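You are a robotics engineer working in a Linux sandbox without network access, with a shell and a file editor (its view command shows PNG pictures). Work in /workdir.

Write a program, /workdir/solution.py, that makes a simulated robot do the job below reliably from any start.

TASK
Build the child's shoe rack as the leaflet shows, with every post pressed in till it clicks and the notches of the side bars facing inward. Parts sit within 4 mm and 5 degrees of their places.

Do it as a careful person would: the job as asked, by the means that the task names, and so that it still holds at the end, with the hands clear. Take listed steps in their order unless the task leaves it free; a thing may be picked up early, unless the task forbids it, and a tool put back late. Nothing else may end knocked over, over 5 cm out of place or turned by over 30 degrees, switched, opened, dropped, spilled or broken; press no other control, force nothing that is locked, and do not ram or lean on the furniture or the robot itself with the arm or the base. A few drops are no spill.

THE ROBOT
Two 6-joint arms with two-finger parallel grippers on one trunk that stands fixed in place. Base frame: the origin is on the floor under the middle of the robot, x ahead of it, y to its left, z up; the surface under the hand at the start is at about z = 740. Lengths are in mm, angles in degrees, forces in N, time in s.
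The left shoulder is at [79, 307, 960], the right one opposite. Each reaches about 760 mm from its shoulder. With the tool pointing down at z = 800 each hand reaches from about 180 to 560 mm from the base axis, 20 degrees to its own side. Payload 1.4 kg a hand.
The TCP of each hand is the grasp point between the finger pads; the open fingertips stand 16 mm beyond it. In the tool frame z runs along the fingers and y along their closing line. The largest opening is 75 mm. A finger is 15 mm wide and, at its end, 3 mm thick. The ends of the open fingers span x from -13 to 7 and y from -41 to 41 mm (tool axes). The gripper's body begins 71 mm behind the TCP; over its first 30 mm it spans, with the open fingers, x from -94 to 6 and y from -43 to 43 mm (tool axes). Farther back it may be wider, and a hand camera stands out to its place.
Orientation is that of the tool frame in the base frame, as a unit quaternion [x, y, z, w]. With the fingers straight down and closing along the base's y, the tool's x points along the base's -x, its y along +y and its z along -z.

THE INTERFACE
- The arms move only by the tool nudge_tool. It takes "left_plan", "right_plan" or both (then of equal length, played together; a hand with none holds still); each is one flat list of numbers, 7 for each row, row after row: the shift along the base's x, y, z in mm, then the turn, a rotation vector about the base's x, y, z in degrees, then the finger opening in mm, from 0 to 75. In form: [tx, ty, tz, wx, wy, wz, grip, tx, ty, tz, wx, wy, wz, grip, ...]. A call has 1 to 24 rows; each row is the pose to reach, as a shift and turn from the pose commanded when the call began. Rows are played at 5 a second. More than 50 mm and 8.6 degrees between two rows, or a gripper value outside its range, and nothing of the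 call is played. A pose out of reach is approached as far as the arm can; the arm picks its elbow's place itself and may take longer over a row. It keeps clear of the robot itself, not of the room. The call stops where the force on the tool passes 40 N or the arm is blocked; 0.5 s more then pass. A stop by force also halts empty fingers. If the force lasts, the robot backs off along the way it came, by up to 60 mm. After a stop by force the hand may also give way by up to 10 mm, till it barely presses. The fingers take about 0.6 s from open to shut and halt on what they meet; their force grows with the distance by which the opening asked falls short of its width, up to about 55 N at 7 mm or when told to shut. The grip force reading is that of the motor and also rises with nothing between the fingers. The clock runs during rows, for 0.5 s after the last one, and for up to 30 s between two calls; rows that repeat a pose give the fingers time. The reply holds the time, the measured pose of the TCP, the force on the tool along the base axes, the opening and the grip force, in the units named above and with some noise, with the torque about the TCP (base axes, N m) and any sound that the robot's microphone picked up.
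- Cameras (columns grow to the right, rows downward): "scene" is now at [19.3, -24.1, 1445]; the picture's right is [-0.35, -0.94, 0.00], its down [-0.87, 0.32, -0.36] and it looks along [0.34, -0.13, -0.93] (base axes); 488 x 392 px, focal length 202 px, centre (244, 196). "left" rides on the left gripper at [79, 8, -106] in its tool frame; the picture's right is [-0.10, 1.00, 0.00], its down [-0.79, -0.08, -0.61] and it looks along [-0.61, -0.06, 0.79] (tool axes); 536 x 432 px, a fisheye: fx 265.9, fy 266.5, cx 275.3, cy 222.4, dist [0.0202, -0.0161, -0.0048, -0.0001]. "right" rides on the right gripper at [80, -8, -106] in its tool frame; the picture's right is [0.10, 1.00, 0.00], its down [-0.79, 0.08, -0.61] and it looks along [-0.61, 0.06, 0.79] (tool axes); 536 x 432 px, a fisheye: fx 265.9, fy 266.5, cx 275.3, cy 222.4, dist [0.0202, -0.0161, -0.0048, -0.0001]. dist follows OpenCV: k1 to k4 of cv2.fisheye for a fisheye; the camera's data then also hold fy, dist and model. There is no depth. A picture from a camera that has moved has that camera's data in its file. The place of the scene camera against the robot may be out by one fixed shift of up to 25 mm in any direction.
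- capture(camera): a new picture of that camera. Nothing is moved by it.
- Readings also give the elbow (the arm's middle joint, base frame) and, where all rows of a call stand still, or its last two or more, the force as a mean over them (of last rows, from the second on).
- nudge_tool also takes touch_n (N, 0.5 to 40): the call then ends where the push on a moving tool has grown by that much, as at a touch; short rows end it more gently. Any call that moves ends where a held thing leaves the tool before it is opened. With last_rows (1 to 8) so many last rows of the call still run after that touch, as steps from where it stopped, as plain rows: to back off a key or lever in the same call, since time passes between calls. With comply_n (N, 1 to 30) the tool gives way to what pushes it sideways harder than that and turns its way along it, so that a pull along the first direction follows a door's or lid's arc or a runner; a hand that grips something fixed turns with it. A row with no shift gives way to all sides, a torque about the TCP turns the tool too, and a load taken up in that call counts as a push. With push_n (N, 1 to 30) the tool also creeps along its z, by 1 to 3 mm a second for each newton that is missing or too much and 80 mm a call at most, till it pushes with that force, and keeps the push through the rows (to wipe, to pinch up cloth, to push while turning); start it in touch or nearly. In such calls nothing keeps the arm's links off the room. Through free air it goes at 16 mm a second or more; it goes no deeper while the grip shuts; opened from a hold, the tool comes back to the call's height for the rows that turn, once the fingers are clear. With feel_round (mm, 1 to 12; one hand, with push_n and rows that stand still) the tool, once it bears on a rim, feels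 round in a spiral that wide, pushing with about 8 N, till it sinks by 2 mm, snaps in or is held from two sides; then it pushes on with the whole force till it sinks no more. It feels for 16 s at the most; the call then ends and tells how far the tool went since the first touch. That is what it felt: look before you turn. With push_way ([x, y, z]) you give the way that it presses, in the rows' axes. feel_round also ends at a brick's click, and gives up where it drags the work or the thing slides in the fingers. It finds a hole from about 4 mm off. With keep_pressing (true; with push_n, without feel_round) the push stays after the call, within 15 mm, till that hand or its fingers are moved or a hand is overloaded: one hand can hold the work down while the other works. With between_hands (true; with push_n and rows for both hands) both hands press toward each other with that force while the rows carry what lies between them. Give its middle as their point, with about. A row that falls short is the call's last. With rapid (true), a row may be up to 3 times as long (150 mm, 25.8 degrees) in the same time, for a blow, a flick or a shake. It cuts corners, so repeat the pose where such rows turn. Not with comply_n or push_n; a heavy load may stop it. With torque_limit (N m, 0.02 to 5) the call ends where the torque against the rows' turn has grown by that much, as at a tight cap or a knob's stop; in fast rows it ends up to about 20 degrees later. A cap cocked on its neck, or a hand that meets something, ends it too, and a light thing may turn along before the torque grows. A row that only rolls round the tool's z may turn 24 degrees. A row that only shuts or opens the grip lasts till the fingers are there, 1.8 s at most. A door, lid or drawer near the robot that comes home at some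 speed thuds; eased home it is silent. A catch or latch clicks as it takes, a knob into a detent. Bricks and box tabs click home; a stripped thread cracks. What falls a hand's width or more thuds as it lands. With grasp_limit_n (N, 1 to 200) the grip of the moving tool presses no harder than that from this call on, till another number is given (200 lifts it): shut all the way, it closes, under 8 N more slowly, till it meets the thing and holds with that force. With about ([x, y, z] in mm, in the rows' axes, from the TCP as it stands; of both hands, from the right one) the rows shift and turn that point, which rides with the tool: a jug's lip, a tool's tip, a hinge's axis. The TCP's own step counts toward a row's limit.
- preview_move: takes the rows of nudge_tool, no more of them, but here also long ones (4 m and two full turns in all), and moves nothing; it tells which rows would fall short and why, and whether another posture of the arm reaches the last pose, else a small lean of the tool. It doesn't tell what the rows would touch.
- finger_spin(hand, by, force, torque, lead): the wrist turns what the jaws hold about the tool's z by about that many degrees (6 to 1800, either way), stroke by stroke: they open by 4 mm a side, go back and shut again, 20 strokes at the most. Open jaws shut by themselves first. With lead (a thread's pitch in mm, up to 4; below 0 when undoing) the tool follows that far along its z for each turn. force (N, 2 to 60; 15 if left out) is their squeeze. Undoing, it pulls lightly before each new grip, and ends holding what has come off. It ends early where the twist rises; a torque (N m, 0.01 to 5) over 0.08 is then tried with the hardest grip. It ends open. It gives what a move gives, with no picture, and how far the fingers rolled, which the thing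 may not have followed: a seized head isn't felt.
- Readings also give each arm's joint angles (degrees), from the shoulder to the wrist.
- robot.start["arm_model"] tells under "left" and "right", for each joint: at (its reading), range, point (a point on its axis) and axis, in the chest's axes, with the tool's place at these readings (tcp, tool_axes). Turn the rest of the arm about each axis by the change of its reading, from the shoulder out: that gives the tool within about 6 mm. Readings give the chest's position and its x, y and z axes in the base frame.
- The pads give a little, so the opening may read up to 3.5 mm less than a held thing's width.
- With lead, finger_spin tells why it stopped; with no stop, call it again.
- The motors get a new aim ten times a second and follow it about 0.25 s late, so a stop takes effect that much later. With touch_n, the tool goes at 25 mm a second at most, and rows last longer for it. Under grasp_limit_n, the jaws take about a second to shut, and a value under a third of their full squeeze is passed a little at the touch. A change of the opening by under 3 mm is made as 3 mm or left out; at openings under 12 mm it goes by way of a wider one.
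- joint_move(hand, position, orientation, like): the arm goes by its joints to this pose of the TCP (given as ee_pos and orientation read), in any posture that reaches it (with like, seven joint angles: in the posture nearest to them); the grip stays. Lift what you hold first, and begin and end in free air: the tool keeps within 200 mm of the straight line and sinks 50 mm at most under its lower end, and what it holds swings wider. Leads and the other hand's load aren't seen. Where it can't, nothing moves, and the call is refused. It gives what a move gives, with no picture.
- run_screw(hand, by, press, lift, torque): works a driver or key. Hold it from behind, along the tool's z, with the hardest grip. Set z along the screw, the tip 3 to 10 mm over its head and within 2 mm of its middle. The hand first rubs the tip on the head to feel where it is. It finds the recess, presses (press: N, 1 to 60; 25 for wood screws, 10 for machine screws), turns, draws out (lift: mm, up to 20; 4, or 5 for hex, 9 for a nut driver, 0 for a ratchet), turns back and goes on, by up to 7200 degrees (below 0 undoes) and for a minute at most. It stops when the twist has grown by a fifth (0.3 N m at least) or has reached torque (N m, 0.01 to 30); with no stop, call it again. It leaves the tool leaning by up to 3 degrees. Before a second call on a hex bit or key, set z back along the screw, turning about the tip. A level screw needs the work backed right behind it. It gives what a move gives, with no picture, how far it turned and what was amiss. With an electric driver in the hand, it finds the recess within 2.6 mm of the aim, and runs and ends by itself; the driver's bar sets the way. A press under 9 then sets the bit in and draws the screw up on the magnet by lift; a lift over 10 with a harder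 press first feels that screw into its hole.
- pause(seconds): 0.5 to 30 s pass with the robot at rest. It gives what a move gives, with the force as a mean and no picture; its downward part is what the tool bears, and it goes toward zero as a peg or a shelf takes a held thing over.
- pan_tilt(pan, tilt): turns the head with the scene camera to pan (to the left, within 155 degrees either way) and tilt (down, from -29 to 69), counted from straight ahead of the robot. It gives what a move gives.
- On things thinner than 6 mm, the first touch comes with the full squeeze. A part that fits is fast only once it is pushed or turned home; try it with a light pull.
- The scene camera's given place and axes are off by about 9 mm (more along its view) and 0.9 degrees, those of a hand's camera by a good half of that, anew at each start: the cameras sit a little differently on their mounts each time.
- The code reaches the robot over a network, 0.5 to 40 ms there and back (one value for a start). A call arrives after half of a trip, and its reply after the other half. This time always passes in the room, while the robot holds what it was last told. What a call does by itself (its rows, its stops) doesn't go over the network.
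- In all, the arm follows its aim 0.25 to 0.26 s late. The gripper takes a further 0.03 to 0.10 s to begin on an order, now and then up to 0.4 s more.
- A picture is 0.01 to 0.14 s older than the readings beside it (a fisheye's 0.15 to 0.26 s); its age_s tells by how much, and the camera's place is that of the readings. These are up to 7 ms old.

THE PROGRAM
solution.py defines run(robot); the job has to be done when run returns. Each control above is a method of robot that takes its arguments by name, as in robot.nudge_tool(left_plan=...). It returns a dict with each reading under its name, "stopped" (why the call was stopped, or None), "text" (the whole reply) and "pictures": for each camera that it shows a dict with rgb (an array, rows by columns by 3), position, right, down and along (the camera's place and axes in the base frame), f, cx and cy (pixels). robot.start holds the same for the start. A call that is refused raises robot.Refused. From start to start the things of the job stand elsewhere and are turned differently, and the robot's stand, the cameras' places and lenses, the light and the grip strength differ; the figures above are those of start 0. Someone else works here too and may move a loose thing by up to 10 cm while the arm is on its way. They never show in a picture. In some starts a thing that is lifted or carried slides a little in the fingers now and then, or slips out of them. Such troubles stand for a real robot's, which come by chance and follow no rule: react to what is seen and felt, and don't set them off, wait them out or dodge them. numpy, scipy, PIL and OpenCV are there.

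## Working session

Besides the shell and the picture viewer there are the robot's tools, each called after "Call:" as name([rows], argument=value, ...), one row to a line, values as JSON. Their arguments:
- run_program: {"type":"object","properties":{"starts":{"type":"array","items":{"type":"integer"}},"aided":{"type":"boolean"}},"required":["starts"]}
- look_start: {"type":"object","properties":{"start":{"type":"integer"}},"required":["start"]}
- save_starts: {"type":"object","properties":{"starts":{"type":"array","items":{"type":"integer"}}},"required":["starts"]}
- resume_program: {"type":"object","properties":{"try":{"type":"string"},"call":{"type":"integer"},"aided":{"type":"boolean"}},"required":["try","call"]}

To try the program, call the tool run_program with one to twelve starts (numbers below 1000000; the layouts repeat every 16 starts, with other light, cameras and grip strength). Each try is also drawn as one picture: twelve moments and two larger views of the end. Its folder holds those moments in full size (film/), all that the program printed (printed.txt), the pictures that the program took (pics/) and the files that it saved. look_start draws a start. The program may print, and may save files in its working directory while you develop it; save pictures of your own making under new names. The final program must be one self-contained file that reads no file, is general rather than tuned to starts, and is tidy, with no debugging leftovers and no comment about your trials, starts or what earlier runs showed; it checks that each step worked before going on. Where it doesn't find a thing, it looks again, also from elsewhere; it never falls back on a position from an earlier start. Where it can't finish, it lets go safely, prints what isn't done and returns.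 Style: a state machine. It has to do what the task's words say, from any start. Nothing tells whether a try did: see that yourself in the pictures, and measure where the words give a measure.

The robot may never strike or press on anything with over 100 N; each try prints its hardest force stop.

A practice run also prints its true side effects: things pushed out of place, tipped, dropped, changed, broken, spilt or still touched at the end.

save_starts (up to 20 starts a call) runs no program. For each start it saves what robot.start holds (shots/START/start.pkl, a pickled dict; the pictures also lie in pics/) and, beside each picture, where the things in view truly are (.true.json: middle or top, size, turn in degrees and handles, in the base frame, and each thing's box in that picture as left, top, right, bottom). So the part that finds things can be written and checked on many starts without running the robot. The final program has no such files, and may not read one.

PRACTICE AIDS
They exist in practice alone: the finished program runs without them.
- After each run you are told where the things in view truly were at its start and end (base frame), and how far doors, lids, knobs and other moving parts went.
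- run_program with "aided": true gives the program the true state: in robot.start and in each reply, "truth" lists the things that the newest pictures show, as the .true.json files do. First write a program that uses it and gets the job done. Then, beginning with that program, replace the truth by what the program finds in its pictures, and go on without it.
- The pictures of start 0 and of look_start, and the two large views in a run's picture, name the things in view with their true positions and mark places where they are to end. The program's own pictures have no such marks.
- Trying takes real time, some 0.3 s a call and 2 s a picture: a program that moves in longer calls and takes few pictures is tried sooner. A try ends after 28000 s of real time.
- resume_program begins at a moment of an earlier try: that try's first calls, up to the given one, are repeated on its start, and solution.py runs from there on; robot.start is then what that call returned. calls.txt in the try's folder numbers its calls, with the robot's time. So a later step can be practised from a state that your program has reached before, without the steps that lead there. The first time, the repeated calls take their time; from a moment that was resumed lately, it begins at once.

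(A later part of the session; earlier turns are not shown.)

```bash
cd /workdir && sed -n 100,160p src/d_sight.py && sed -n 228,365p src/d_sight.py && sed -n 400,572p src/d_sight.py
```

```text
        merit = np.minimum(fall, 0.25) * np.exp(-0.5 * (steps / reach[:, None]) ** 2) + 0.2 * fall
        best = np.argmax(np.where(peak, merit, -9), 1)
        offset = steps[best]
        near = profile(offset[:, None] + np.arange(-2, 2.1, 0.5))
        step = near[:, :1] - near[:, -1:]
        inside = np.sum((near - near[:, -1:]) * step, 2) / (np.sum(step ** 2, 2) + 1e-3)
        return offset + np.clip(np.clip(inside, -0.2, 1.2).sum(1) / 2 - 2.25, -1, 1), peak.any(1)

    def rod_sides(self, X, points, side, doubt):
        """How far a rod is off to the side at its first and last points in view, how well it shows, and mm per pixel.

        A glossy rod may be lighter or darker than what is behind it; but it has two sharp edges, and is even all along.
        """
        def pixel_step(way):
            return self.pixels(apply(X, axis + way / 2)) - self.pixels(apply(X, axis - way / 2))
        axis, radius = points * UP, np.abs(points[0] @ side)
        pixel = 1 / np.median(norm(pixel_step(side)))
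        step = max(pixel / 4, 0.2)
        reach = int(min(3 * np.sqrt(doubt.diagonal().max()) + pixel, 25) / step)
        middle, half = reach + int((radius + 6 * pixel) / step), round(radius / step)
        strip = self.pixels(apply(X, axis[:, None] + np.arange(-middle, middle + 1)[:, None] * step * side))
        (dx, dy), tangent = (sample(slope, strip) for slope in self.slopes), unit(pixel_step(UP))[:, None]
        across, along = norm(dx * tangent[..., 1:] - dy * tangent[..., :1]), norm(dx * tangent[..., :1] + dy * tangent[..., 1:])
        sharp = np.maximum(across - gaussian_filter1d(across, 2 * pixel / step, axis=1), 0)
        edge = gaussian_filter1d(sharp / (sharp + 0.03), pixel / step / 2, axis=1)
        uneven = uniform_filter1d(along / (along + 0.06), max(1, int((2 * radius - 3 * pixel) / step)), axis=1)
        shifts = np.stack(np.meshgrid(*[np.arange(-reach, reach + 1)] * 2), -1).reshape(-1, 2)
        oddness = np.sum(shifts @ np.linalg.inv(doubt) * shifts, 1) * step ** 2
        shifts, oddness = shifts[oddness < 12], oddness[oddness < 12]
        share = (points[:, 2] - points[:, 2].min()) / np.ptp(points[:, 2])
        rows, columns = np.arange(len(points)), middle + np.round(shifts @ [1 - share, share]).astype(int)
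        inward = [np.sign(points @ side).astype(int) * (half - round(k * pixel / step)) for k in (0, 0.5, 1)]
        score = np.max([edge[rows, columns + k].mean(1) for k in inward], 0) - uneven[rows, columns].mean(1) / 4
        best = np.argmax(score - 0.025 * oddness)
        return shifts[best] * step, score[best], pixel

    def rod_end(self, X, rim, reach):
        """How far along its z a rod's end is from this rim; NaN if it isn't clear within so many mm.

        Whatever the rod mirrors, it looks alike all along; so the first sharp change on the way out is its end.
        """
        way = np.sign(rim[0, 2]) * UP
        pixel = 1 / norm(np.diff(self.pixels(apply(X, [rim[0], rim[0] + way])), axis=0))[0]
        reach = min(2 + reach / pixel, 25)
        steps = np.arange(-reach - 10, reach + 3, 0.25)
        lines = apply(X, rim[:, None] + (pixel * steps[:, None] - BEVEL) * way)
        change = gaussian_filter1d(np.log(sample(self.rgb, self.pixels(lines)) + 20), 3, axis=1, order=1)
        change = np.mean(np.tanh(10 * norm(change)), 0)
        sharp = (change >= maximum_filter(change, 9)) & (change > max(0.2, 0.35 * change.max()))
        first = steps[np.argmax(sharp)]
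        clear = sharp.any() and abs(first) <= reach and pixel < 2 and self.shows(lines).mean() > 0.9
        return first * pixel * way[2] if clear else np.nan


class Fit:
    """A thing's pose in a camera's axes, what the picture tells about it, and the share of its outline that was met."""

    def __init__(self, X, information, slope, share, count):
        self.pose, self.information, self.slope, self.share, self.count = X, information, slope, share, count


            best = tries[np.argmax(view.contrast(there, normal, kind.colour).mean(1) - 0.002 * np.sum(tries ** 2, 1))]
        return X @ twist(best @ twists)

    def fit(self, view, kind, start, doubt, surroundings, own=False):
        """The pose near start at which the outline meets the picture's edges; None if too little of it is in view.

        Three more unknowns tell how much wider it looks than it is. A hand sees its own load only roughly, end on.
        A rod goes by its shading, but a post that lies on the table by its hue. Glare may eat into a bar on the
        window's side, so its outline tells little about depth.
        """
        doubt = doubt + spread(0.05, 0.02)
        points, out = self.outline(view, kind, start, surroundings)
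        if len(points) < 12:
            return None
        if kind is RAIL or kind is POST and (self.belief.camera(view.name) @ start)[2, 3] > TABLE + 40:
            return self.fit_rod(view, kind, start, doubt, points, not own)
        X = self.search(view, kind, start, doubt, points, out)
        prior, H = np.diag(np.repeat([0.0, 3.0], [6, 3])), None
        prior[:6, :6] = np.linalg.inv(doubt)
        for _ in range(3):
            points, out = self.outline(view, kind, X, surroundings)
            if len(points) < 12:
                return None
            uv, normal, moves = view.linearise(X, points, out)
            J = np.c_[(normal[:, None] @ moves)[:, 0], np.ones(len(uv)), (uv - uv.mean(0)) / norm(uv.std(0))]
            unsure = np.linalg.inv(prior + (J.T @ J / len(J) if H is None else H / 20))
            reach = np.clip(1.5 + 1.5 * np.sqrt(np.sum(J @ unsure * J, 1)), 2, 18)
            offset, found = view.edges(uv, normal, kind.colour, reach)
            lit = (out @ (self.belief.camera(view.name) @ X)[0, :3] > 0.6) & (kind in BARS)
            glare = lit & (sample(view.rgb, uv + (offset[:, None] + 2) * normal).min(1) > 190)
            x, away = np.zeros(9), np.r_[local(start, X), 0, 0, 0]
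            for scale in (2, 1, 0.5, 0, 0):
                residual = offset - J @ x
                weight = (found & ~glare) * 4 * min(1, 80 / len(uv)) / (1 + (residual / (0.7 + scale * reach / 3)) ** 2) ** 2
                H = J.T @ (weight[:, None] * J)
                x = np.linalg.solve(H + prior, J.T @ (weight * offset) - prior @ away)
            X = X @ twist(x[:6])
        residual = offset - J @ x
        information = H[:6, :6] - H[:6, 6:] @ np.linalg.solve((H + prior)[6:, 6:], H[6:, :6])
        floor = spread(1.2, 4) if own else spread(0.2, 0.4 / norm(np.ptp(points, axis=0)) / DEG)
        ray = points.mean(0) - inv(X)[:3, 3]
        if kind in BARS:
            floor[:3, :3] += np.outer(ray, ray) * 0.015 ** 2
            floor[3:, 3:] += (np.eye(3) - np.outer(unit(ray), unit(ray))) * (2.5 * DEG) ** 2
        floor = carried(floor, at(*points.mean(0)), np.eye(4)) * max(1, norm(ray) / view.focal[0]) ** 2
        blunt = np.linalg.inv(np.eye(6) + information @ floor)
        share = np.mean(found & (np.abs(residual) < 1.2))
        return Fit(X, blunt @ information, -blunt @ J[:, :6].T @ (weight * residual), share, len(J))

    @staticmethod
    def fit_rod(view, kind, X, doubt, points, ends):
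        """Fits a rod by its sides, and by those ends whose faces don't mirror the light into the camera."""
        eye, rim = inv(X)[:3, 3], np.abs(points[:, 2]) >= kind.length / 2
        side, sides = unit(np.cross(UP, eye)), points[~rim]
        if len(sides) < 12:
            return None
        J = np.array([np.r_[side, np.cross(z * UP, side)] for z in (sides[:, 2].min(), sides[:, 2].max())])
        offsets, score, pixel = view.rod_sides(X, sides, side, J @ doubt @ J.T + 0.3 * np.eye(2))
        noise = np.full(2, (0.3 + 0.4 * pixel) * (1 + (kind is RAIL)) * max(1, 0.6 / max(score, 0.1)))

        def best_twist():
            return doubt @ J.T @ np.linalg.solve(J @ doubt @ J.T + np.diag(noise ** 2), offsets)
        aside = X @ twist(best_twist())
        for end in (points[rim & (points[:, 2] * way > 0)] for way in (-1, 1) if ends):
            if len(end) > 2 and (kind is RAIL or np.sign(end[0, 2]) * eye[2] < kind.length / 2):
                square = unit(np.cross(side, end.mean(0) - eye))
                row = np.r_[square, np.cross(end.mean(0), square)]
                shift = view.rod_end(aside, end, 3 * np.sqrt(row @ doubt @ row) / abs(square[2]))
                if np.isfinite(shift):
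                    offsets = np.r_[offsets, shift * square[2] + row @ local(X, aside)]
                    J, noise = np.vstack([J, row]), np.r_[noise, (0.5 + pixel) * (1 + (kind is RAIL)) + 0.3 * abs(shift)]
        x, weighted = best_twist(), J.T / noise ** 2
        return Fit(X @ twist(x), weighted @ J, -weighted @ (offsets - J @ x), score / 0.7, len(points))

    def fit_known(self, view, thing):
        """Fits a thing near where it is believed to be; if that goes poorly, allows for greater errors where it helps."""
        def attempt():
            X = inv(belief.camera(view.name)) @ belief.where(thing)
            doubt = belief.doubt(thing, belief.camera_moves(view.name))
            return self.fit(view, thing.kind, X, doubt, surroundings, thing.hand == view.name)
        belief, surroundings = self.belief, self.surroundings(view.name, [thing])
        fit, narrow = attempt(), belief.P.copy()
        poor = 0.35 if thing.kind.round else 0.75
        if not fit or fit.count < 25 or fit.share > poor or thing.kind.round and thing.base or view.name in ("scene", thing.hand):
            return fit
        belief.jolt(view.name, 2.5)
        belief.unsettle(thing.base or thing, 2)
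        wider = attempt()
        if wider and wider.share > 0.55 and wider.share * min(wider.count, fit.count) > (fit.share + 0.15) * fit.count:
            return wider
        belief.P = narrow
        return fit

    def follow(self, view, thing):
        """Refines a known thing's pose, and counts whether it was seen or missed.

        A rail in the air or in its notches mirrors too much to be of use.
        """
        belief = self.belief
        if thing.kind is RAIL and (thing.hand or thing.built):
            return None
        fit = self.fit_known(view, thing)
        if fit and fit.share > self.least_share(thing):
            belief.observe_thing(view.name, thing, fit)
            thing.seen, thing.misses = thing.seen + 1, 0
            if thing.kind in BARS and not thing.built and abs(thing.side) < 2:
                self.tell_side(view, thing, fit.pose)
        elif fit and fit.count > (90 if thing.kind is SHELF else 25) and (fit.share < 0.35 or thing.misses):
            thing.misses += 1
        return fit

    @staticmethod
    def least_share(thing):
        """How much of its outline a thing has to show. A shelf that is off by one slat still shows over half of it."""
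        return max(0.5, 0.78 - 0.02 * thing.misses) if thing.kind is SHELF and thing.misses else 0.5

    def follow_all(self, view, things):
        """Follows the things, the largest in the picture first and rods last, since the first steady the camera's pose."""
        back = inv(self.belief.camera(view.name))

        def prominence(thing):
            P = apply(back @ self.belief.where(thing), thing.kind.shape.points)
            size = np.sum(view.shows(P) * thing.kind.shape.step / norm(P))
            return not thing.kind.round, size * (0.3 if thing.kind in STORES else 1)
        return {thing: self.follow(view, thing) for thing in sorted(things, key=prominence, reverse=True)}

    def follow_known(self, view):
        """Follows all things. Where several are missed at once, it is the arm that is not where it was believed to be."""
        belief = self.belief
        misses = {thing: thing.misses for thing in belief.known()}
        fits = self.follow_all(view, misses)
        missed = [t.misses > misses[t] for t, fit in fits.items() if fit and not (t.base or t.hand or t.kind.round)]
        if sum(missed) > 1 and np.mean(missed) >= 0.5:
            belief.distrust(view.name)
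            for thing in misses:
                thing.misses = misses[thing]
            self.follow_all(view, misses)

            here, anywhere = (view.rod_sides(X, half, side, close + k * np.outer(lever, lever))[1] for k in (0, 100))
            votes.append(np.clip(here - max(0.38, anywhere - 0.08), -0.16, 0.08))
        return votes

    def from_above(self, view, height, xs, ys):
        """Pixels of a level grid over the table, and its points in the camera's axes."""
        grid = np.stack(np.meshgrid(xs, ys, [TABLE + height], indexing="ij"), -1)[:, :, 0]
        P = apply(inv(self.belief.camera(view.name)), grid)
        return view.pixels(P), P

    def bare(self, view, thing):
        """Mask of the pixels that no other thing and no arm accounts for; a bar also stands out on things of other colours."""
        mask, (things, arms) = view.open.copy(), self.surroundings(view.name, self.belief.group(thing))
        for kind, X in things:
            points = apply(X, kind.shape.points)
            if view.shows(points).any() and (thing.kind not in BARS or kind.colour in (thing.kind.colour, "wood")):
                view.cover(mask, points, 2)
        for x, y, z, r in arms[arms[:, 2] > arms[:, 3]]:
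            view.cover(mask, apply(aligned(UP, unit([x, y, z])), RING * r) + [x, y, z], 1)
        return mask

    def candidates(self, view, thing, depths):
        """Places and headings on the table at which a blob of the thing's colour and size lies, the clearest first."""
        kind = thing.kind
        cell = 2.5 if kind.round else 4.0
        xs, ys = np.arange(*depths, cell), np.arange(-700, 700, cell)
        uv, P = self.from_above(view, 12 if kind.round else 24, xs, ys)
        usable = view.shows(P, self.bare(view, thing)) & (norm(P) < (1100 if view.name == "scene" else 520))
        if usable.sum() < 500:
            return []
        values = sample(view.signal(kind.colour), uv)
        values = np.clip(values - np.median(values[usable]), -0.2, 0.8) * usable.astype(np.float32)
        offsets = np.arange(-int(kind.shape.ball[3] / cell) - 6, 1) * cell
        offsets = np.stack(np.meshgrid(*[np.r_[offsets, -offsets[-2::-1]]] * 2, indexing="ij"), -1)
        headings, responses, hidden = np.arange(0, 180, 2 if kind is RAIL else 5), [], []
        for angle in headings:
            plan = offsets @ turn("z", angle)[:2, :2]
            beyond = np.min([(np.abs(plan - box[:2]) - box[2:]).max(2) for box in kind.footprint], 0)
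            inner, ring = (part / part.sum() for part in (beyond < 0, np.abs(beyond - 9) < 5))
            responses.append(cv2.filter2D(values, -1, inner - ring, borderType=cv2.BORDER_CONSTANT))
            hidden.append(cv2.filter2D(np.float32(~usable), -1, inner) if kind in BARS else 0 * values)
        merits = np.array(responses) * (1 + np.minimum(hidden, 0.6))
        best, which = merits.max(0), merits.argmax(0)
        peaks = np.argwhere((best == maximum_filter(best, int(44 / cell))) & (best > 0.17))
        return [(xs[i], ys[j], headings[which[i, j]]) for i, j in sorted(peaks, key=lambda p: -best[tuple(p)])[:8]]

    def propped(self, thing, frame, camera):
        """A frame on the table, raised toward the camera and tipped so that a part along its x rests on what lies there."""
        along = np.repeat(np.linspace(-0.5, 0.5, 31) * thing.kind.length, 2)
        points, sky = apply(frame, np.c_[along, np.tile([-9, 9], 31), 0 * along]), frame[:3, 3] + 5000 * UP
        heights = np.zeros(len(points))
        for other in self.belief.known():
            if not (other.hand or other.built or other.kind is POST or other is thing):
                depth = other.kind.shape.cast(apply(inv(other.pose), sky), unit(points - sky) @ other.pose[:3, :3])
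                heights = np.maximum(heights, norm(points - sky) - depth)
        slopes = np.linspace(-0.4, 0.4, 41)
        lifts = (heights - np.outer(slopes, along)).max(1)
        toward = camera[:3, 3] - frame[:3, 3]
        return shifted(frame, lifts.min() * toward / toward[2]) @ turn("y", -slopes[lifts.argmin()] / DEG)

    def locate(self, view, thing, x, y, angle):
        """The best fit of the thing, lying in any of its ways, near a place: score, fit, resting pose and its doubt."""
        belief, kind, fits = self.belief, thing.kind, []
        back, flat = inv(belief.camera(view.name)), at(x, y, TABLE) @ turn("z", angle)
        others, arms = self.surroundings(view.name, belief.group(thing))
        riders = [(rider.kind, back @ flat @ inv(thing.pose) @ rider.pose) for rider in belief.group(thing)[1:]]
        surroundings, beds = (others + riders, arms), [(flat, 0)]
        if kind.width and (frame := self.propped(thing, flat, inv(back)))[2, 3] > TABLE + 2:
            beds.append((frame, spread([0, 0, 6], [6, 4, 0])))
        for rest, (frame, rocking) in itertools.product(kind.rests, beds):
            A = adjoint(inv(frame @ rest)) @ belief.camera_moves(view.name)
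            doubt = np.linalg.inv(np.linalg.inv(A @ belief.P @ A.T) + np.linalg.inv(spread(4, 1)))
            near, far = (carried(self.lying_doubt(kind, mm) + rocking, frame, frame @ rest) for mm in (10, 40))
            fit = self.fit(view, kind, back @ frame @ rest, doubt + near, surroundings)
            if fit and kind is RAIL:
                X = self.slide(view, fit.pose)
                fit = None if X is None else self.fit(view, kind, X, spread(1.5, 0.3), surroundings)
            if fit and fit.count > 30 and self.is_plausible(view, kind, fit.pose) and not self.taken(thing, inv(back) @ fit.pose):
                fits.append((fit.share - 0.08 * (rest is not kind.rests[0]) - 0.04 * (frame is not flat), fit, frame @ rest, far))
            if fits and fits[-1][0] > 0.85:
                break
        return max(fits, key=lambda f: f[0], default=(0,))

    @staticmethod
    def is_plausible(view, kind, X):
        """Whether both ends of a find are in view, a post isn't a stretch of something longer, and a bar has its hue."""
        if kind is POST:
            hue = sample(view.signal(kind.colour), view.pixels(apply(X, np.outer([-72, -46, 46, 72], UP))))
            if np.abs(np.diff(hue))[::2].min() < 0.15:
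                return False
        if kind in BARS:
            red, green, _ = np.log(sample(view.rgb, view.pixels(apply(X, kind.balls[None, :, :3])))[0] + 10).T
            if np.percentile(green - red if kind.colour == "teal" else red - green - 0.12, 65) < 0.2:
                return False
        return view.shows(apply(X, kind.ends)).all()

    @staticmethod
    def slide(view, X):
        """Moves a rail along itself to where the bright line in the picture ends; None if that has no clear end."""
        z, length = np.arange(-300, 301), int(RAIL.length)
        lines = apply(X, z[:, None, None] * UP + np.outer([0, -10, 10], unit(np.cross(UP, inv(X)[:3, 3]))))
        values, shown = sample(view.signal("silver"), view.pixels(lines)), view.shows(lines[:, 0])
        ridge = (np.clip(values[:, 0] - values[:, 1:].mean(1), 0, 0.4) - 0.15) * shown
        rise = 8 * gaussian_filter1d(values[:, 0], 2.5, order=1) * shown
        ends = np.clip([rise[:-length], -rise[length:]], 0, 0.6)
        best = np.argmax(np.convolve(ridge, np.ones(length + 1), "valid") / 20 + ends.sum(0))
        return X @ at(0, 0, z[best] + length / 2) if ends[:, best].max() > 0.3 else None

    @staticmethod
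    def lying_doubt(kind, mm):
        height = 2 if kind.round else 0.2
        return spread([mm, mm, height], [0.1, 0.08 * height + 0.1, min(8, 0.8 * mm / kind.length / DEG)])

    def discover(self, view, depths):
        """Looks, between two values of x, for the things that have no pose or have twice not been found at it."""
        belief = self.belief
        for kind in [SHELF] if view.name == "scene" else [SHELF, *BARS, BLOCK, HOLDER, POST, RAIL]:
            store = next((t for t in belief.of(*STORES) if STORES[t.kind][0] is kind), None)
            if store and store.pose is None:
                continue
            if store:
                self.restock(view, store)
            missing = [t for t in belief.of(kind) if t.pose is None
                       or (t.misses > 1 and not (t.base or t.hand or kind in STORES))]
            if not missing:
                continue
            deepest = depths[1] - (20 if kind in BARS else 50)
            places = [place for place in self.candidates(view, missing[0], depths) if place[0] < deepest]
            finds = [self.locate(view, missing[0], *place) for place in places]
            least = 0.65 if kind.width else self.least_share(missing[0])
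            for _, fit, T, doubt in sorted((f for f in finds if f[0] > least), key=lambda f: -f[0]):
                if not missing or self.taken(missing[0], belief.camera(view.name) @ fit.pose):
                    continue
                thing = missing[0]
                belief.put(thing, T, doubt)
                belief.observe_thing(view.name, thing, fit)
                thing.side = 0.0
                if kind not in STORES or self.stock(view, thing):
                    self.follow_all(view, belief.group(missing.pop(0)))

    def shows_in(self, view, part, T):
        """The share of a part's outline that the picture shows at T; None if too little would be in view."""
        X = inv(self.belief.camera(view.name)) @ T
        fit = self.fit(view, part.kind, X, spread(1, 0.3), self.surroundings(view.name, [part]))
        return fit.share if fit and fit.count > 20 else None

    def stock(self, view, store):
        """Fills the post block or the rail holder; where the picture doesn't show the parts, it was something else."""
        belief, (kind, slots, doubt) = self.belief, STORES[store.kind]
        for part, slot in zip(belief.of(kind), slots):
            belief.put(part, store.pose @ slot, doubt, store)
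        shares = [share for part in belief.of(kind) if (share := self.shows_in(view, part, part.pose)) is not None]
        if len(shares) < 4 or np.median(shares) < 0.45:
            for thing in belief.group(store):
                belief.lose(thing)
        return store.pose is not None

    def restock(self, view, store):
        """Looks for missing posts or rails in the free places of their store. A post seen there is not lying about."""
        kind, slots, doubt = STORES[store.kind]
        for T in store.pose @ np.array(slots):
            astray = [t for t in self.belief.of(kind) if t.pose is None or kind is POST and not (t.base or t.hand)]
            part = min(astray, key=lambda t: t.pose is not None, default=None)
            if part and not self.taken(part, T, store) and (self.shows_in(view, part, T) or 0) > 0.7:
                self.belief.put(part, T, doubt, store)

    def taken(self, thing, T, but=None):
        """Whether another thing already fills the place."""
        points = apply(T, thing.kind.balls[:, :3])
        return any(np.mean(t.kind.solid.distance(apply(inv(self.belief.where(t)), points)) < 4) > 0.15
                   for t in self.belief.known() if t is not but and t not in self.belief.group(thing))

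    def back_of_table(self, view):
```

```bash
cd /workdir && sed -n 305,398p src/h_job.py && sed -n 57,112p src/g_plan.py && sed -n 65,100p src/e_room.py
```

```text
    def level_out(self):
        """A bar that has tipped on one post would wedge if it were pulled straight up; so its low end is lifted first."""
        heights = -self.misfit(self.move.part, self.belief.shelf.pose @ self.seat.pose)[:, 2]
        if 4 < np.ptp(heights) < 25 and not self.belief.shelf.misses:
            self.arms[self.move.hand].shove(self.goal(self.seat.pose, (heights.max() + 3) * UP))

    def is_seen_in(self):
        """Whether the held part has sunk into its seat; it may have tipped or missed, which only a picture tells."""
        belief, part = self.belief, self.move.part
        belief.jolt(part.hand)
        belief.unsettle(part, 0.6)
        belief.unsettle(belief.shelf, 0.4)
        self.look(OTHER[part.hand])
        belief.jolt(part.hand)
        gaps = self.misfit(part, belief.shelf.pose @ self.seat.pose) * ([3, 3, 1] if part.kind is POST else [0.65, 0.65, 1])
        return norm(gaps).max() < 7.5 and not belief.shelf.misses

    def push_home(self, hand):
        """Presses a post ever harder till it clicks; a bar only needs a light push."""
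        arm, seat = self.arms[hand], self.seat
        q, seat.presses = arm.q, seat.presses + 1
        try:
            for force in FORCES[seat.kind]:
                if not arm.clicks:
                    arm.press(q, self.belief.tool(hand)[:3, 3], force)
        except Trouble as trouble:
            print(f"{seat.name}: {trouble}")
        seat.done = arm.take_clicks() > 0 and seat.kind is POST
        self.belief.unsettle(self.belief.shelf, 0.7)
        try:
            arm.relax(q)
        except Trouble:
            with contextlib.suppress(Trouble):
                self.reach(OTHER[hand], self.PARKS[OTHER[hand]])
            with contextlib.suppress(Trouble):
                arm.relax(q)

    # Thinking ahead.

    def future_of(self, kind):
        """The seats for a kind of bar; and which seats will be filled, and which loose kinds used up, by its turn."""
        step = next(i for i, step in enumerate(self.steps) if step[0].kind is kind)
        filled = [seat for seat in itertools.chain(*self.steps[:step]) if not seat.part]
        return self.steps[step], (filled, (POST, MIDDLE_BAR) if kind is TOP_BAR else ())

    def loose(self, *kinds):
        return [t for t in self.belief.of(*kinds) if t.pose is not None and not t.built]

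    def rescue(self):
        """A seat and a move that takes up its bar ahead of its turn, or None.

        A bar is moved if the growing rack would put it out of reach, or if, once its posts are in,
        it would have to be set down and taken anew.
        """
        for kind in BARS:
            bars, (seats, future) = self.loose(kind), self.future_of(kind)
            due = future[0] == self.steps[self.steps.index(seats) - 1]
            with self.room.foreseen(*future):
                later = [self.planner.easiest(bar, "pick").cost for bar in bars if future[0]]
            urgent = [bar for bar, cost in zip(bars, later) if self.stowed.count(bar) < 3
                      and (due or cost > self.planner.easiest(bar, "pick").cost + 5)]
            with self.room.foreseen(*future):
                plans = self.planner.pick(bars, seats) if urgent else ()
            for seat, plan in plans:
                if plan.part in urgent and plan.cost > self.planner.CHEAP:
                    move = self.planner.stow(plan.part, seat, future)
                    if move.cost < plan.cost + (1.5 if due else -3):
                        self.stowed.append(plan.part)
                        return seat, move
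        return None

    # The states.

    def survey(self):
        """Finds the shelf from the head, then the other things and the arms' errors from the hands."""
        belief, room = self.belief, self.room
        for hand in HANDS:
            self.reach(hand, self.PARKS[hand], WIDE)
        for head in (None, (0, 58), (-15, 66), (15, 50)):
            if head:
                self.robot.pan_tilt(pan=head[0], tilt=head[1])
            overview = self.sight.view("scene", self.robot.capture(camera="scene")["pictures"]["scene"])
            self.sight.discover(overview, (150, 700))
            if belief.shelf.pose is not None:
                break
        else:
            raise Trouble("the shelf is not to be seen")
        room.window, room.leaflet_end = self.sight.back_of_table(overview) + [-15, 15]
        x, y = belief.shelf.pose[:2, 3]
        zones = [(x, y + 130), (x - 90, y + 330), (x + 100, y + 330), (x, y - 130), (x - 60, y - 330), (x + 60, y - 330),
                 (x, y + 500), (x - 130, y), (x + 130, y)]
        self.zones = {zone: [] for zone in zones}
        for hand, tour in (("left", zones[:3]), ("right", zones[3:6])):
class Planner:
    """Rates hand poses by reach and clearance, and finds the cheapest chain of grasps that brings a part to its seat."""

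    HAND_OVER = {POST: 3.0, RAIL: 3.0, MIDDLE_BAR: 8.0, TOP_BAR: 8.0}
    SET_DOWN, CHEAP, SQUEEZE = 4.0, 4.5, 8.0

    def __init__(self, belief, room, sight, start):
        self.belief, self.room, self.sight = belief, room, sight
        self.random, self.shunned, self.whim = np.random.default_rng(2), [], 0.0
        self.fields = {hand: View(hand, start["pictures"][hand]) for hand in HANDS}
        for hand, field in self.fields.items():
            field.cover_hand(MOUNTS[hand], WIDE)
            field.open = cv2.erode(field.open, np.ones((21, 21)))

    def shun(self, move, cost):
        """Hand poses like those of a move that has failed cost more from now on."""
        self.shunned += [(m.hand, m.tool, cost) for m in (move, move.partner) if m]

    def rate(self, hand, T, opening, purpose, part):
        """The cost of each pose in an array: infinite if the hand can't come to it."""
        kin = self.belief.kin[hand]
        q = kin.inverse(np.array([shifted(T, -d * way_in(purpose, T)) for d in (0, 0.4 * HOVER, HOVER + 10)]))
        margin = kin.margin(q).min(0)
        cost = np.where(margin > 5, (np.maximum(22 - margin, 0) / 9) ** 2, np.inf)
        if purpose != "meet":
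            cost[T[:, 2, 2] > -0.25] = np.inf
        i = np.flatnonzero(np.isfinite(cost))
        if len(i):
            gaps = self.room.clearance(hand, q[:, i], opening, ignore=[part], alone=True)
            gap = np.minimum(gaps.min(0), gaps[-1] - 6)
            cost[i] += np.where(gap > -self.SQUEEZE, (np.maximum(12 - gap, 0) / 6) ** 2 + (gap < 0) * (15 - 3 * gap), np.inf)
            cost[i] += (np.maximum(22 - gaps[-1], 0) / 9) ** 2
            lever = kin.jacobian(q[0, i], T[i, :3, 3])[:, 2]
            give = np.sum(lever ** 2 / Arm.STIFFNESS, 1)
            cost[i] += (give / 5.5) ** 3 * (1 if purpose == "press" else 0.3) + 0.3 * (q[0, i, 5] / 1.5) ** 2
            if purpose == "press":
                aim = q[0, i] - 24 * lever / Arm.STIFFNESS
                cramped = self.room.own_gap(hand, aim, self.room.body(hand, aim, opening)) < 0
                cost[i] += 12 * (cramped | (kin.margin(aim) < 0))
            if part.kind.round:
                cost[i] += (1 if purpose == "meet" else 12) * T[i, 2, 1] ** 2
        for _, failed, penalty in (entry for entry in self.shunned if entry[0] == hand):
            cost += penalty * np.exp(-np.sum(((T - failed)[:, :3] / [0.5, 0.5, 0.5, 50]) ** 2, (1, 2)))
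        return cost + self.whim * self.random.random(len(cost))

    def options(self, hand, part, grasps, places, purpose, used=True):
        """For each place of a part and each grasp: the cost and pose of the hand, a rod being turned as suits best."""
        spins = SPINS if part.kind.round else SPINS[:1]
        T = np.array(places)[:, None, None] @ spins @ np.array([g.pose for g in grasps])[:, None]
        cost, openings = np.full(T.shape[:3], np.inf), np.array([g.opening for g in grasps])
        for opening in set(openings):
            some = (openings == opening) & used
            cost[:, some] = self.rate(hand, T[:, some].reshape(-1, 4, 4), opening, purpose, part).reshape(cost[:, some].shape)
        return cost.min(2), np.take_along_axis(T, cost.argmin(2)[:, :, None, None, None], 2)[:, :, 0]

    def stations(self, kind):
            if len(near):
                gaps[near] = np.minimum(gaps[near], kind.solid.distance(apply(inv(T), centres[near])))
        return np.minimum(gaps - radii, self.FAR).reshape(balls.shape[:-1])

    def body(self, hand, q, opening, load=None):
        """The balls of an arm and of its load, each grown by the room that it is to be given."""
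        kin = self.belief.kin[hand]
        balls, room = arm_balls(kin, q, opening)
        balls[..., 3] += room
        if load:
            balls = np.concatenate([moved_balls(kin.forward(q) @ load.pose, load.kind.balls), balls], -2)
        return balls

    def own_gap(self, hand, q, balls):
        """How far a hand is from its shoulder, and from being stopped at the trunk.

        The robot guards its trunk by its own readings, and as if the hand were wide open.
        """
        guard, room = (part[:-7] for part in hand_balls(WIDE))
        centres = apply(self.belief.kin[hand].forward(q - self.belief.errors[hand][:6]), guard[:, :3])
        spare = np.min(self.trunk(centres + 10 * UP) - guard[:, 3] - 6 - 2 * room, -1)
        return np.minimum(ball_gaps(balls[..., :-LINK_BALLS, :], balls[..., -3:, :]) + 20, 2 * spare)

    def clearance(self, hand, q, opening, load=None, ignore=(), alone=False):
        """The least distance of the arm from anything, for an array of postures."""
        balls = self.body(hand, q, opening, load)
        gaps = self.distance(balls[..., :-UPPER_ARM, :], ignore).min(-1)
        gaps = np.minimum(gaps, self.own_gap(hand, q, balls))
        if not alone:
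            belief, other = self.belief, OTHER[hand]
            load = belief.held(other)
            others = self.body(other, belief.angles(other), belief.opening[other], None if load in ignore else load)
            gaps = np.minimum(gaps, ball_gaps(balls, others))
        return gaps

    def stops(self, kin, ends, count):
```

```bash
cd /workdir && cat src/f_arm.py
```

```text
# ---------------------------------------------------------------- driving an arm

class Arm:
    """One soft arm. Each joint stops short of its aim by a band of friction, and each call blurs the aim a little.

    A small Kalman filter keeps track of the aim's error (a twist), the bands' widths and their middles.
    """

    STIFFNESS = np.array([80, 80, 80, 10, 10, 10]) * 1000.0
    FRICTION = np.array([0.3, 0.45, 1.05, 1.3, 1.0, 0.75]) * DEG
    PLAY_TAKEN = np.array([0.15, 0.6, 0.5, 0.6, 0.5, 0.4]) * DEG
    LEAST_RUN = np.array([0.4, 0.8, 0.8, 1, 1, 1]) * DEG
    RUN_UP = 18.0

    def __init__(self, robot, hand, belief, arms):
        self.robot, self.hand, self.belief, self.arms = robot, hand, belief, arms
        self.kin = belief.kin[hand]
        self.friction, self.middle = self.FRICTION.copy(), np.zeros(6)
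        self.P = np.diag(np.r_[np.zeros(6), 0.25 * self.FRICTION, 0.12 * self.FRICTION] ** 2)
        self.sides, self.opening, self.clicks, self.creeping = np.ones(6), WIDE, 0, False
        self.read(robot.start)
        self.restart()
        belief.moved(hand, self.q, np.zeros(6), self.width)

    def read(self, reply):
        """Takes the joint angles, sharpened by the finer reading of the tool's pose."""
        q = np.array(reply[self.hand + "_joint angles"])[JOINTS] * DEG
        T = pose(Rotation.from_quat(reply[self.hand + "_orientation"]).as_matrix(), reply[self.hand + "_ee_pos"])
        weights = np.array([10, 10, 10, 1000, 1000, 1000.0])
        A = self.kin.jacobian(q, T[:3, 3]) * weights[:, None]
        miss = weights * between(self.kin.forward(q), T)
        self.q = q + np.linalg.solve(A.T @ A + np.eye(6) / (0.03 * DEG) ** 2, A.T @ miss)
        self.width = reply[self.hand + "_grip_width"]

    def take_clicks(self):
        clicks, self.clicks = self.clicks, 0
        return clicks

    def restart(self):
        """After a stop, and at the start, the arm aims at about where it is."""
        self.aim = self.q.copy()
        self.P[:6, :6] += spread(6, 1.5)

    # From the wanted readings to the aims.

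    def band(self, q):
        return self.friction + np.eye(6)[1] * 0.085 * DEG * abs(self.kin.weight_torque(q)[1])

    def bend(self, q, point, force):
        """How far the joints give when the tool exerts a force at a point."""
        return force @ self.kin.jacobian(q, point)[:3] / self.STIFFNESS

    def rest(self, q):
        """The aim that keeps the joints at q in the middle of their bands."""
        load = self.belief.held(self.hand)
        if not load:
            return q + self.middle
        return q + self.middle + self.bend(q, (self.kin.forward(q) @ load.pose)[:3, 3], load.kind.weight * UP)

    def aim_for(self, q, sides):
        return self.rest(q) + sides * self.band(q)

    def reading_for(self, q, sides):
        """The readings at which the joints truly stand at q."""
        if not np.isfinite(q).all():
            raise Trouble("a pose is out of reach")
        return q - self.belief.joint_error(self.hand, q, sides)

    def direction(self, start, end):
        """The side toward which each joint goes; one that hardly moves keeps its side."""
        return np.where(np.abs(end - start) > 0.12 * DEG, np.sign(end - start), self.sides)

    # Playing them.

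    def play(self, aims, blur=None):
        """Moves through the aims. With blur, how exactly a joint ends at its band's edge, the filter learns from it."""
        began, aims = self.q, np.clip(aims, *(self.kin.limits + [0.5 * DEG, -0.5 * DEG]).T)
        rows = [row for start, end in zip([self.aim, *aims], aims) for row in self.steps(start, end)]
        for i in range(0, len(rows), 24):
            self.send(rows[i:i + 24])
        if blur:
            self.learn(began, rows, blur)
        self.belief.moved(self.hand, self.q, self.lean(), self.width)

    def steps(self, start, end):
        """The fewest even steps from one aim to another that a row may take."""
        for count in itertools.count(int(np.abs(end - start).max() / DEG / 7) + 1):
            rows = np.linspace(start, end, count + 1)
            T = self.kin.forward(rows)
            turns = norm(logm(T[1:, :3, :3] @ np.swapaxes(T[:-1, :3, :3], 1, 2)))
            if norm(np.diff(T[:, :3, 3], axis=0)).max() < 40 and turns.max() < 7.5 * DEG:
                return rows[1:]

    def lean(self):
        return np.clip((self.aim - self.rest(self.q)) / self.PLAY_TAKEN, -1, 1)

    def send(self, rows):
        here = self.kin.forward(self.aim)
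        plan = [np.r_[between(here, T) / [1, 1, 1, DEG, DEG, DEG], self.opening] for T in self.kin.forward(np.array(rows))]
        plan = {self.hand + "_plan": np.ravel(plan).tolist()}
        try:
            if np.abs(np.array(rows) - self.aim).max() > 15 * DEG and "short" in self.robot.preview_move(**plan)["text"]:
                raise NoWay("the robot would not follow the way")
            reply = self.robot.nudge_tool(**plan)
        except self.robot.Refused as refusal:
            raise Trouble(f"a move was refused: {refusal}") from refusal
        short = re.search(r"out of reach[^\n]*?row (\d+)", reply["text"])
        self.aim, self.creeping = rows[int(short[1]) - 1 if short else -1], True
        self.P[:6, :6] += spread(10, 2.5) if short else spread(0.35, 0.08)
        self.heed(reply)
        if short:
            raise Trouble("a move fell short")

    def wait(self):
        """An arm goes on creeping for a moment after a move, and a picture is older than its readings."""
        if any(arm.creeping for arm in self.arms.values()):
            self.heed(self.robot.pause(seconds=0.5))
        for arm in self.arms.values():
            arm.creeping = False

    def heed(self, reply):
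        self.clicks += sum(len(re.findall("snap|click", line)) for line in reply["text"].splitlines() if "heard" in line)
        for arm in self.arms.values():
            arm.read(reply)
            if reply["stopped"]:
                arm.restart()
            self.belief.moved(arm.hand, arm.q, self.belief.lean[arm.hand], arm.width)
        if reply["stopped"]:
            raise Trouble(reply["stopped"])

    def learn(self, q, rows, blur):
        """Compares how far the joints lag behind their aim with what was expected."""
        band, offset, run = self.band(self.q), self.rest(self.q) - self.q, np.zeros(6)
        for aim in rows:
            step = np.clip(q, aim - offset - band, aim - offset + band) - q
            q, run = q + step, np.where(step * run < 0, 0, run) + step
        lag = self.aim - offset - self.q
        driven = (np.abs(run) > 0.25 * DEG) & ((self.aim - offset - q) * np.sign(run) > 0.9 * band)
        sides = np.where(driven, np.sign(run), np.sign(lag) * (np.abs(lag) > band))
        surprise = np.where(sides != 0, lag - sides * band, 0)
        T = self.kin.forward(self.q)
        J = self.kin.jacobian(self.q, T[:3, 3])
        J = np.linalg.inv(np.vstack([J[:3], T[:3, :3].T @ J[3:]]))
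        if np.abs(surprise).max() > 1.5 * DEG:
            self.P[:6, :6] += spread(15, 4)
        H = np.hstack([-J, np.diag(sides), np.eye(6)])
        noise = J @ spread(0.45, 0.05) @ J.T + np.diag(np.where(sides != 0, blur * self.FRICTION, 10 * DEG) ** 2)
        gain = self.P @ H.T @ np.linalg.inv(H @ self.P @ H.T + noise)
        step = gain @ surprise
        self.P -= gain @ H @ self.P
        self.P[6:, 6:] += np.diag(np.tile(0.015 * self.FRICTION, 2) ** 2)
        self.aim = self.aim + J @ step[:6]
        self.friction, self.middle = self.friction + step[6:12], self.middle + step[12:]

    # Kinds of move.

    def leg(self, start, goal):
        """Aims for a quick move from one true posture to another."""
        self.sides = self.direction(start, goal)
        first, last = (self.aim_for(self.reading_for(q, self.sides), self.sides) for q in (start, goal))
        return [first + 0.1 * (last - first), last, last]

    def legs(self, postures):
        postures = [self.belief.angles(self.hand), *postures]
        return [aim for start, goal in zip(postures, postures[1:]) for aim in self.leg(start, goal)]

    def travel(self, postures):
        aims = self.legs(postures)
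        self.play(aims + aims[-1:], 0.3)

    def settle(self, T, way, vias=()):
        """Comes to rest exactly at T: each joint makes its last run from a known side, as for going on along the way."""
        goal, before = self.kin.inverse(np.array([T, shifted(T, -self.RUN_UP * way)]))
        sides = self.direction(before, goal)
        lead = sides * np.maximum(np.abs(np.nan_to_num(goal - before)), self.LEAST_RUN)
        end = self.reading_for(goal, sides)
        aims = self.legs([*vias, goal - lead])[:-2]
        aims += [self.aim_for(end - lead, self.sides)] * 2
        self.sides = sides
        self.play(aims + [self.aim_for(end - k * lead, sides) for k in (2 / 3, 1 / 3, 0, 0, 0)], 0.08)

    def glide(self, T, way, length, step=8.0, blur=None):
        """Goes in a straight line along the way, for the given length, to T."""
        left = np.linspace(length, 0, int(length / step) + 2)
        postures = self.kin.inverse(np.array([shifted(T, -d * way) for d in left]))
        sides = self.sides = self.direction(postures[0], postures[-1])
        aims = []
        for q in postures[1:]:
            q = self.reading_for(q, sides)
            aims.append(np.where((q - self.q) * sides > 0.03 * DEG, self.aim_for(q, sides), self.aim_for(self.q, 0.6 * sides)))
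        self.play(aims + aims[-1:], blur)

    def withdraw(self, way, length):
        """Backs off in a straight line, as far as the arm reaches; once more if it has stayed well short."""
        start, lengths = self.belief.tool(self.hand), np.linspace(0, length, 7)
        reached = self.kin.margin(self.kin.inverse(np.array([shifted(start, d * way) for d in lengths])), 9) > 0
        length = lengths[np.cumprod(reached).sum() - 1] * reached[0]
        for _ in range(2):
            left = length - between(start, self.belief.tool(self.hand))[:3] @ way
            if left > 10:
                self.glide(shifted(start, length * way), way, left, 12, 0.3)

    def shove(self, T):
        """Makes for T, and leans on whatever holds the hand back."""
        first, last, _ = self.legs([self.kin.inverse(T)])
        self.play([*np.linspace(first, last, 4), last])

    def press(self, q, point, force):
        """Pushes straight down at a point, from the readings q at which the push is nil."""
        bend, band = self.bend(q, point, -force * UP), self.band(q)
        aim = q + self.middle + bend + np.clip(2 * bend / band, -1, 1) * band
        self.play([self.aim + k * (aim - self.aim) for k in (0.25, 0.5, 0.75, 1, 1, 1)])

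    def relax(self, q):
        aim = q + self.middle
        self.play([self.aim + k * (aim - self.aim) for k in (1 / 3, 2 / 3, 1, 1)])

    def grip(self, opening):
        self.opening = opening
        self.play([self.aim] * 2)
        if self.width < opening - 6:
            self.play([self.aim] * 4)
```

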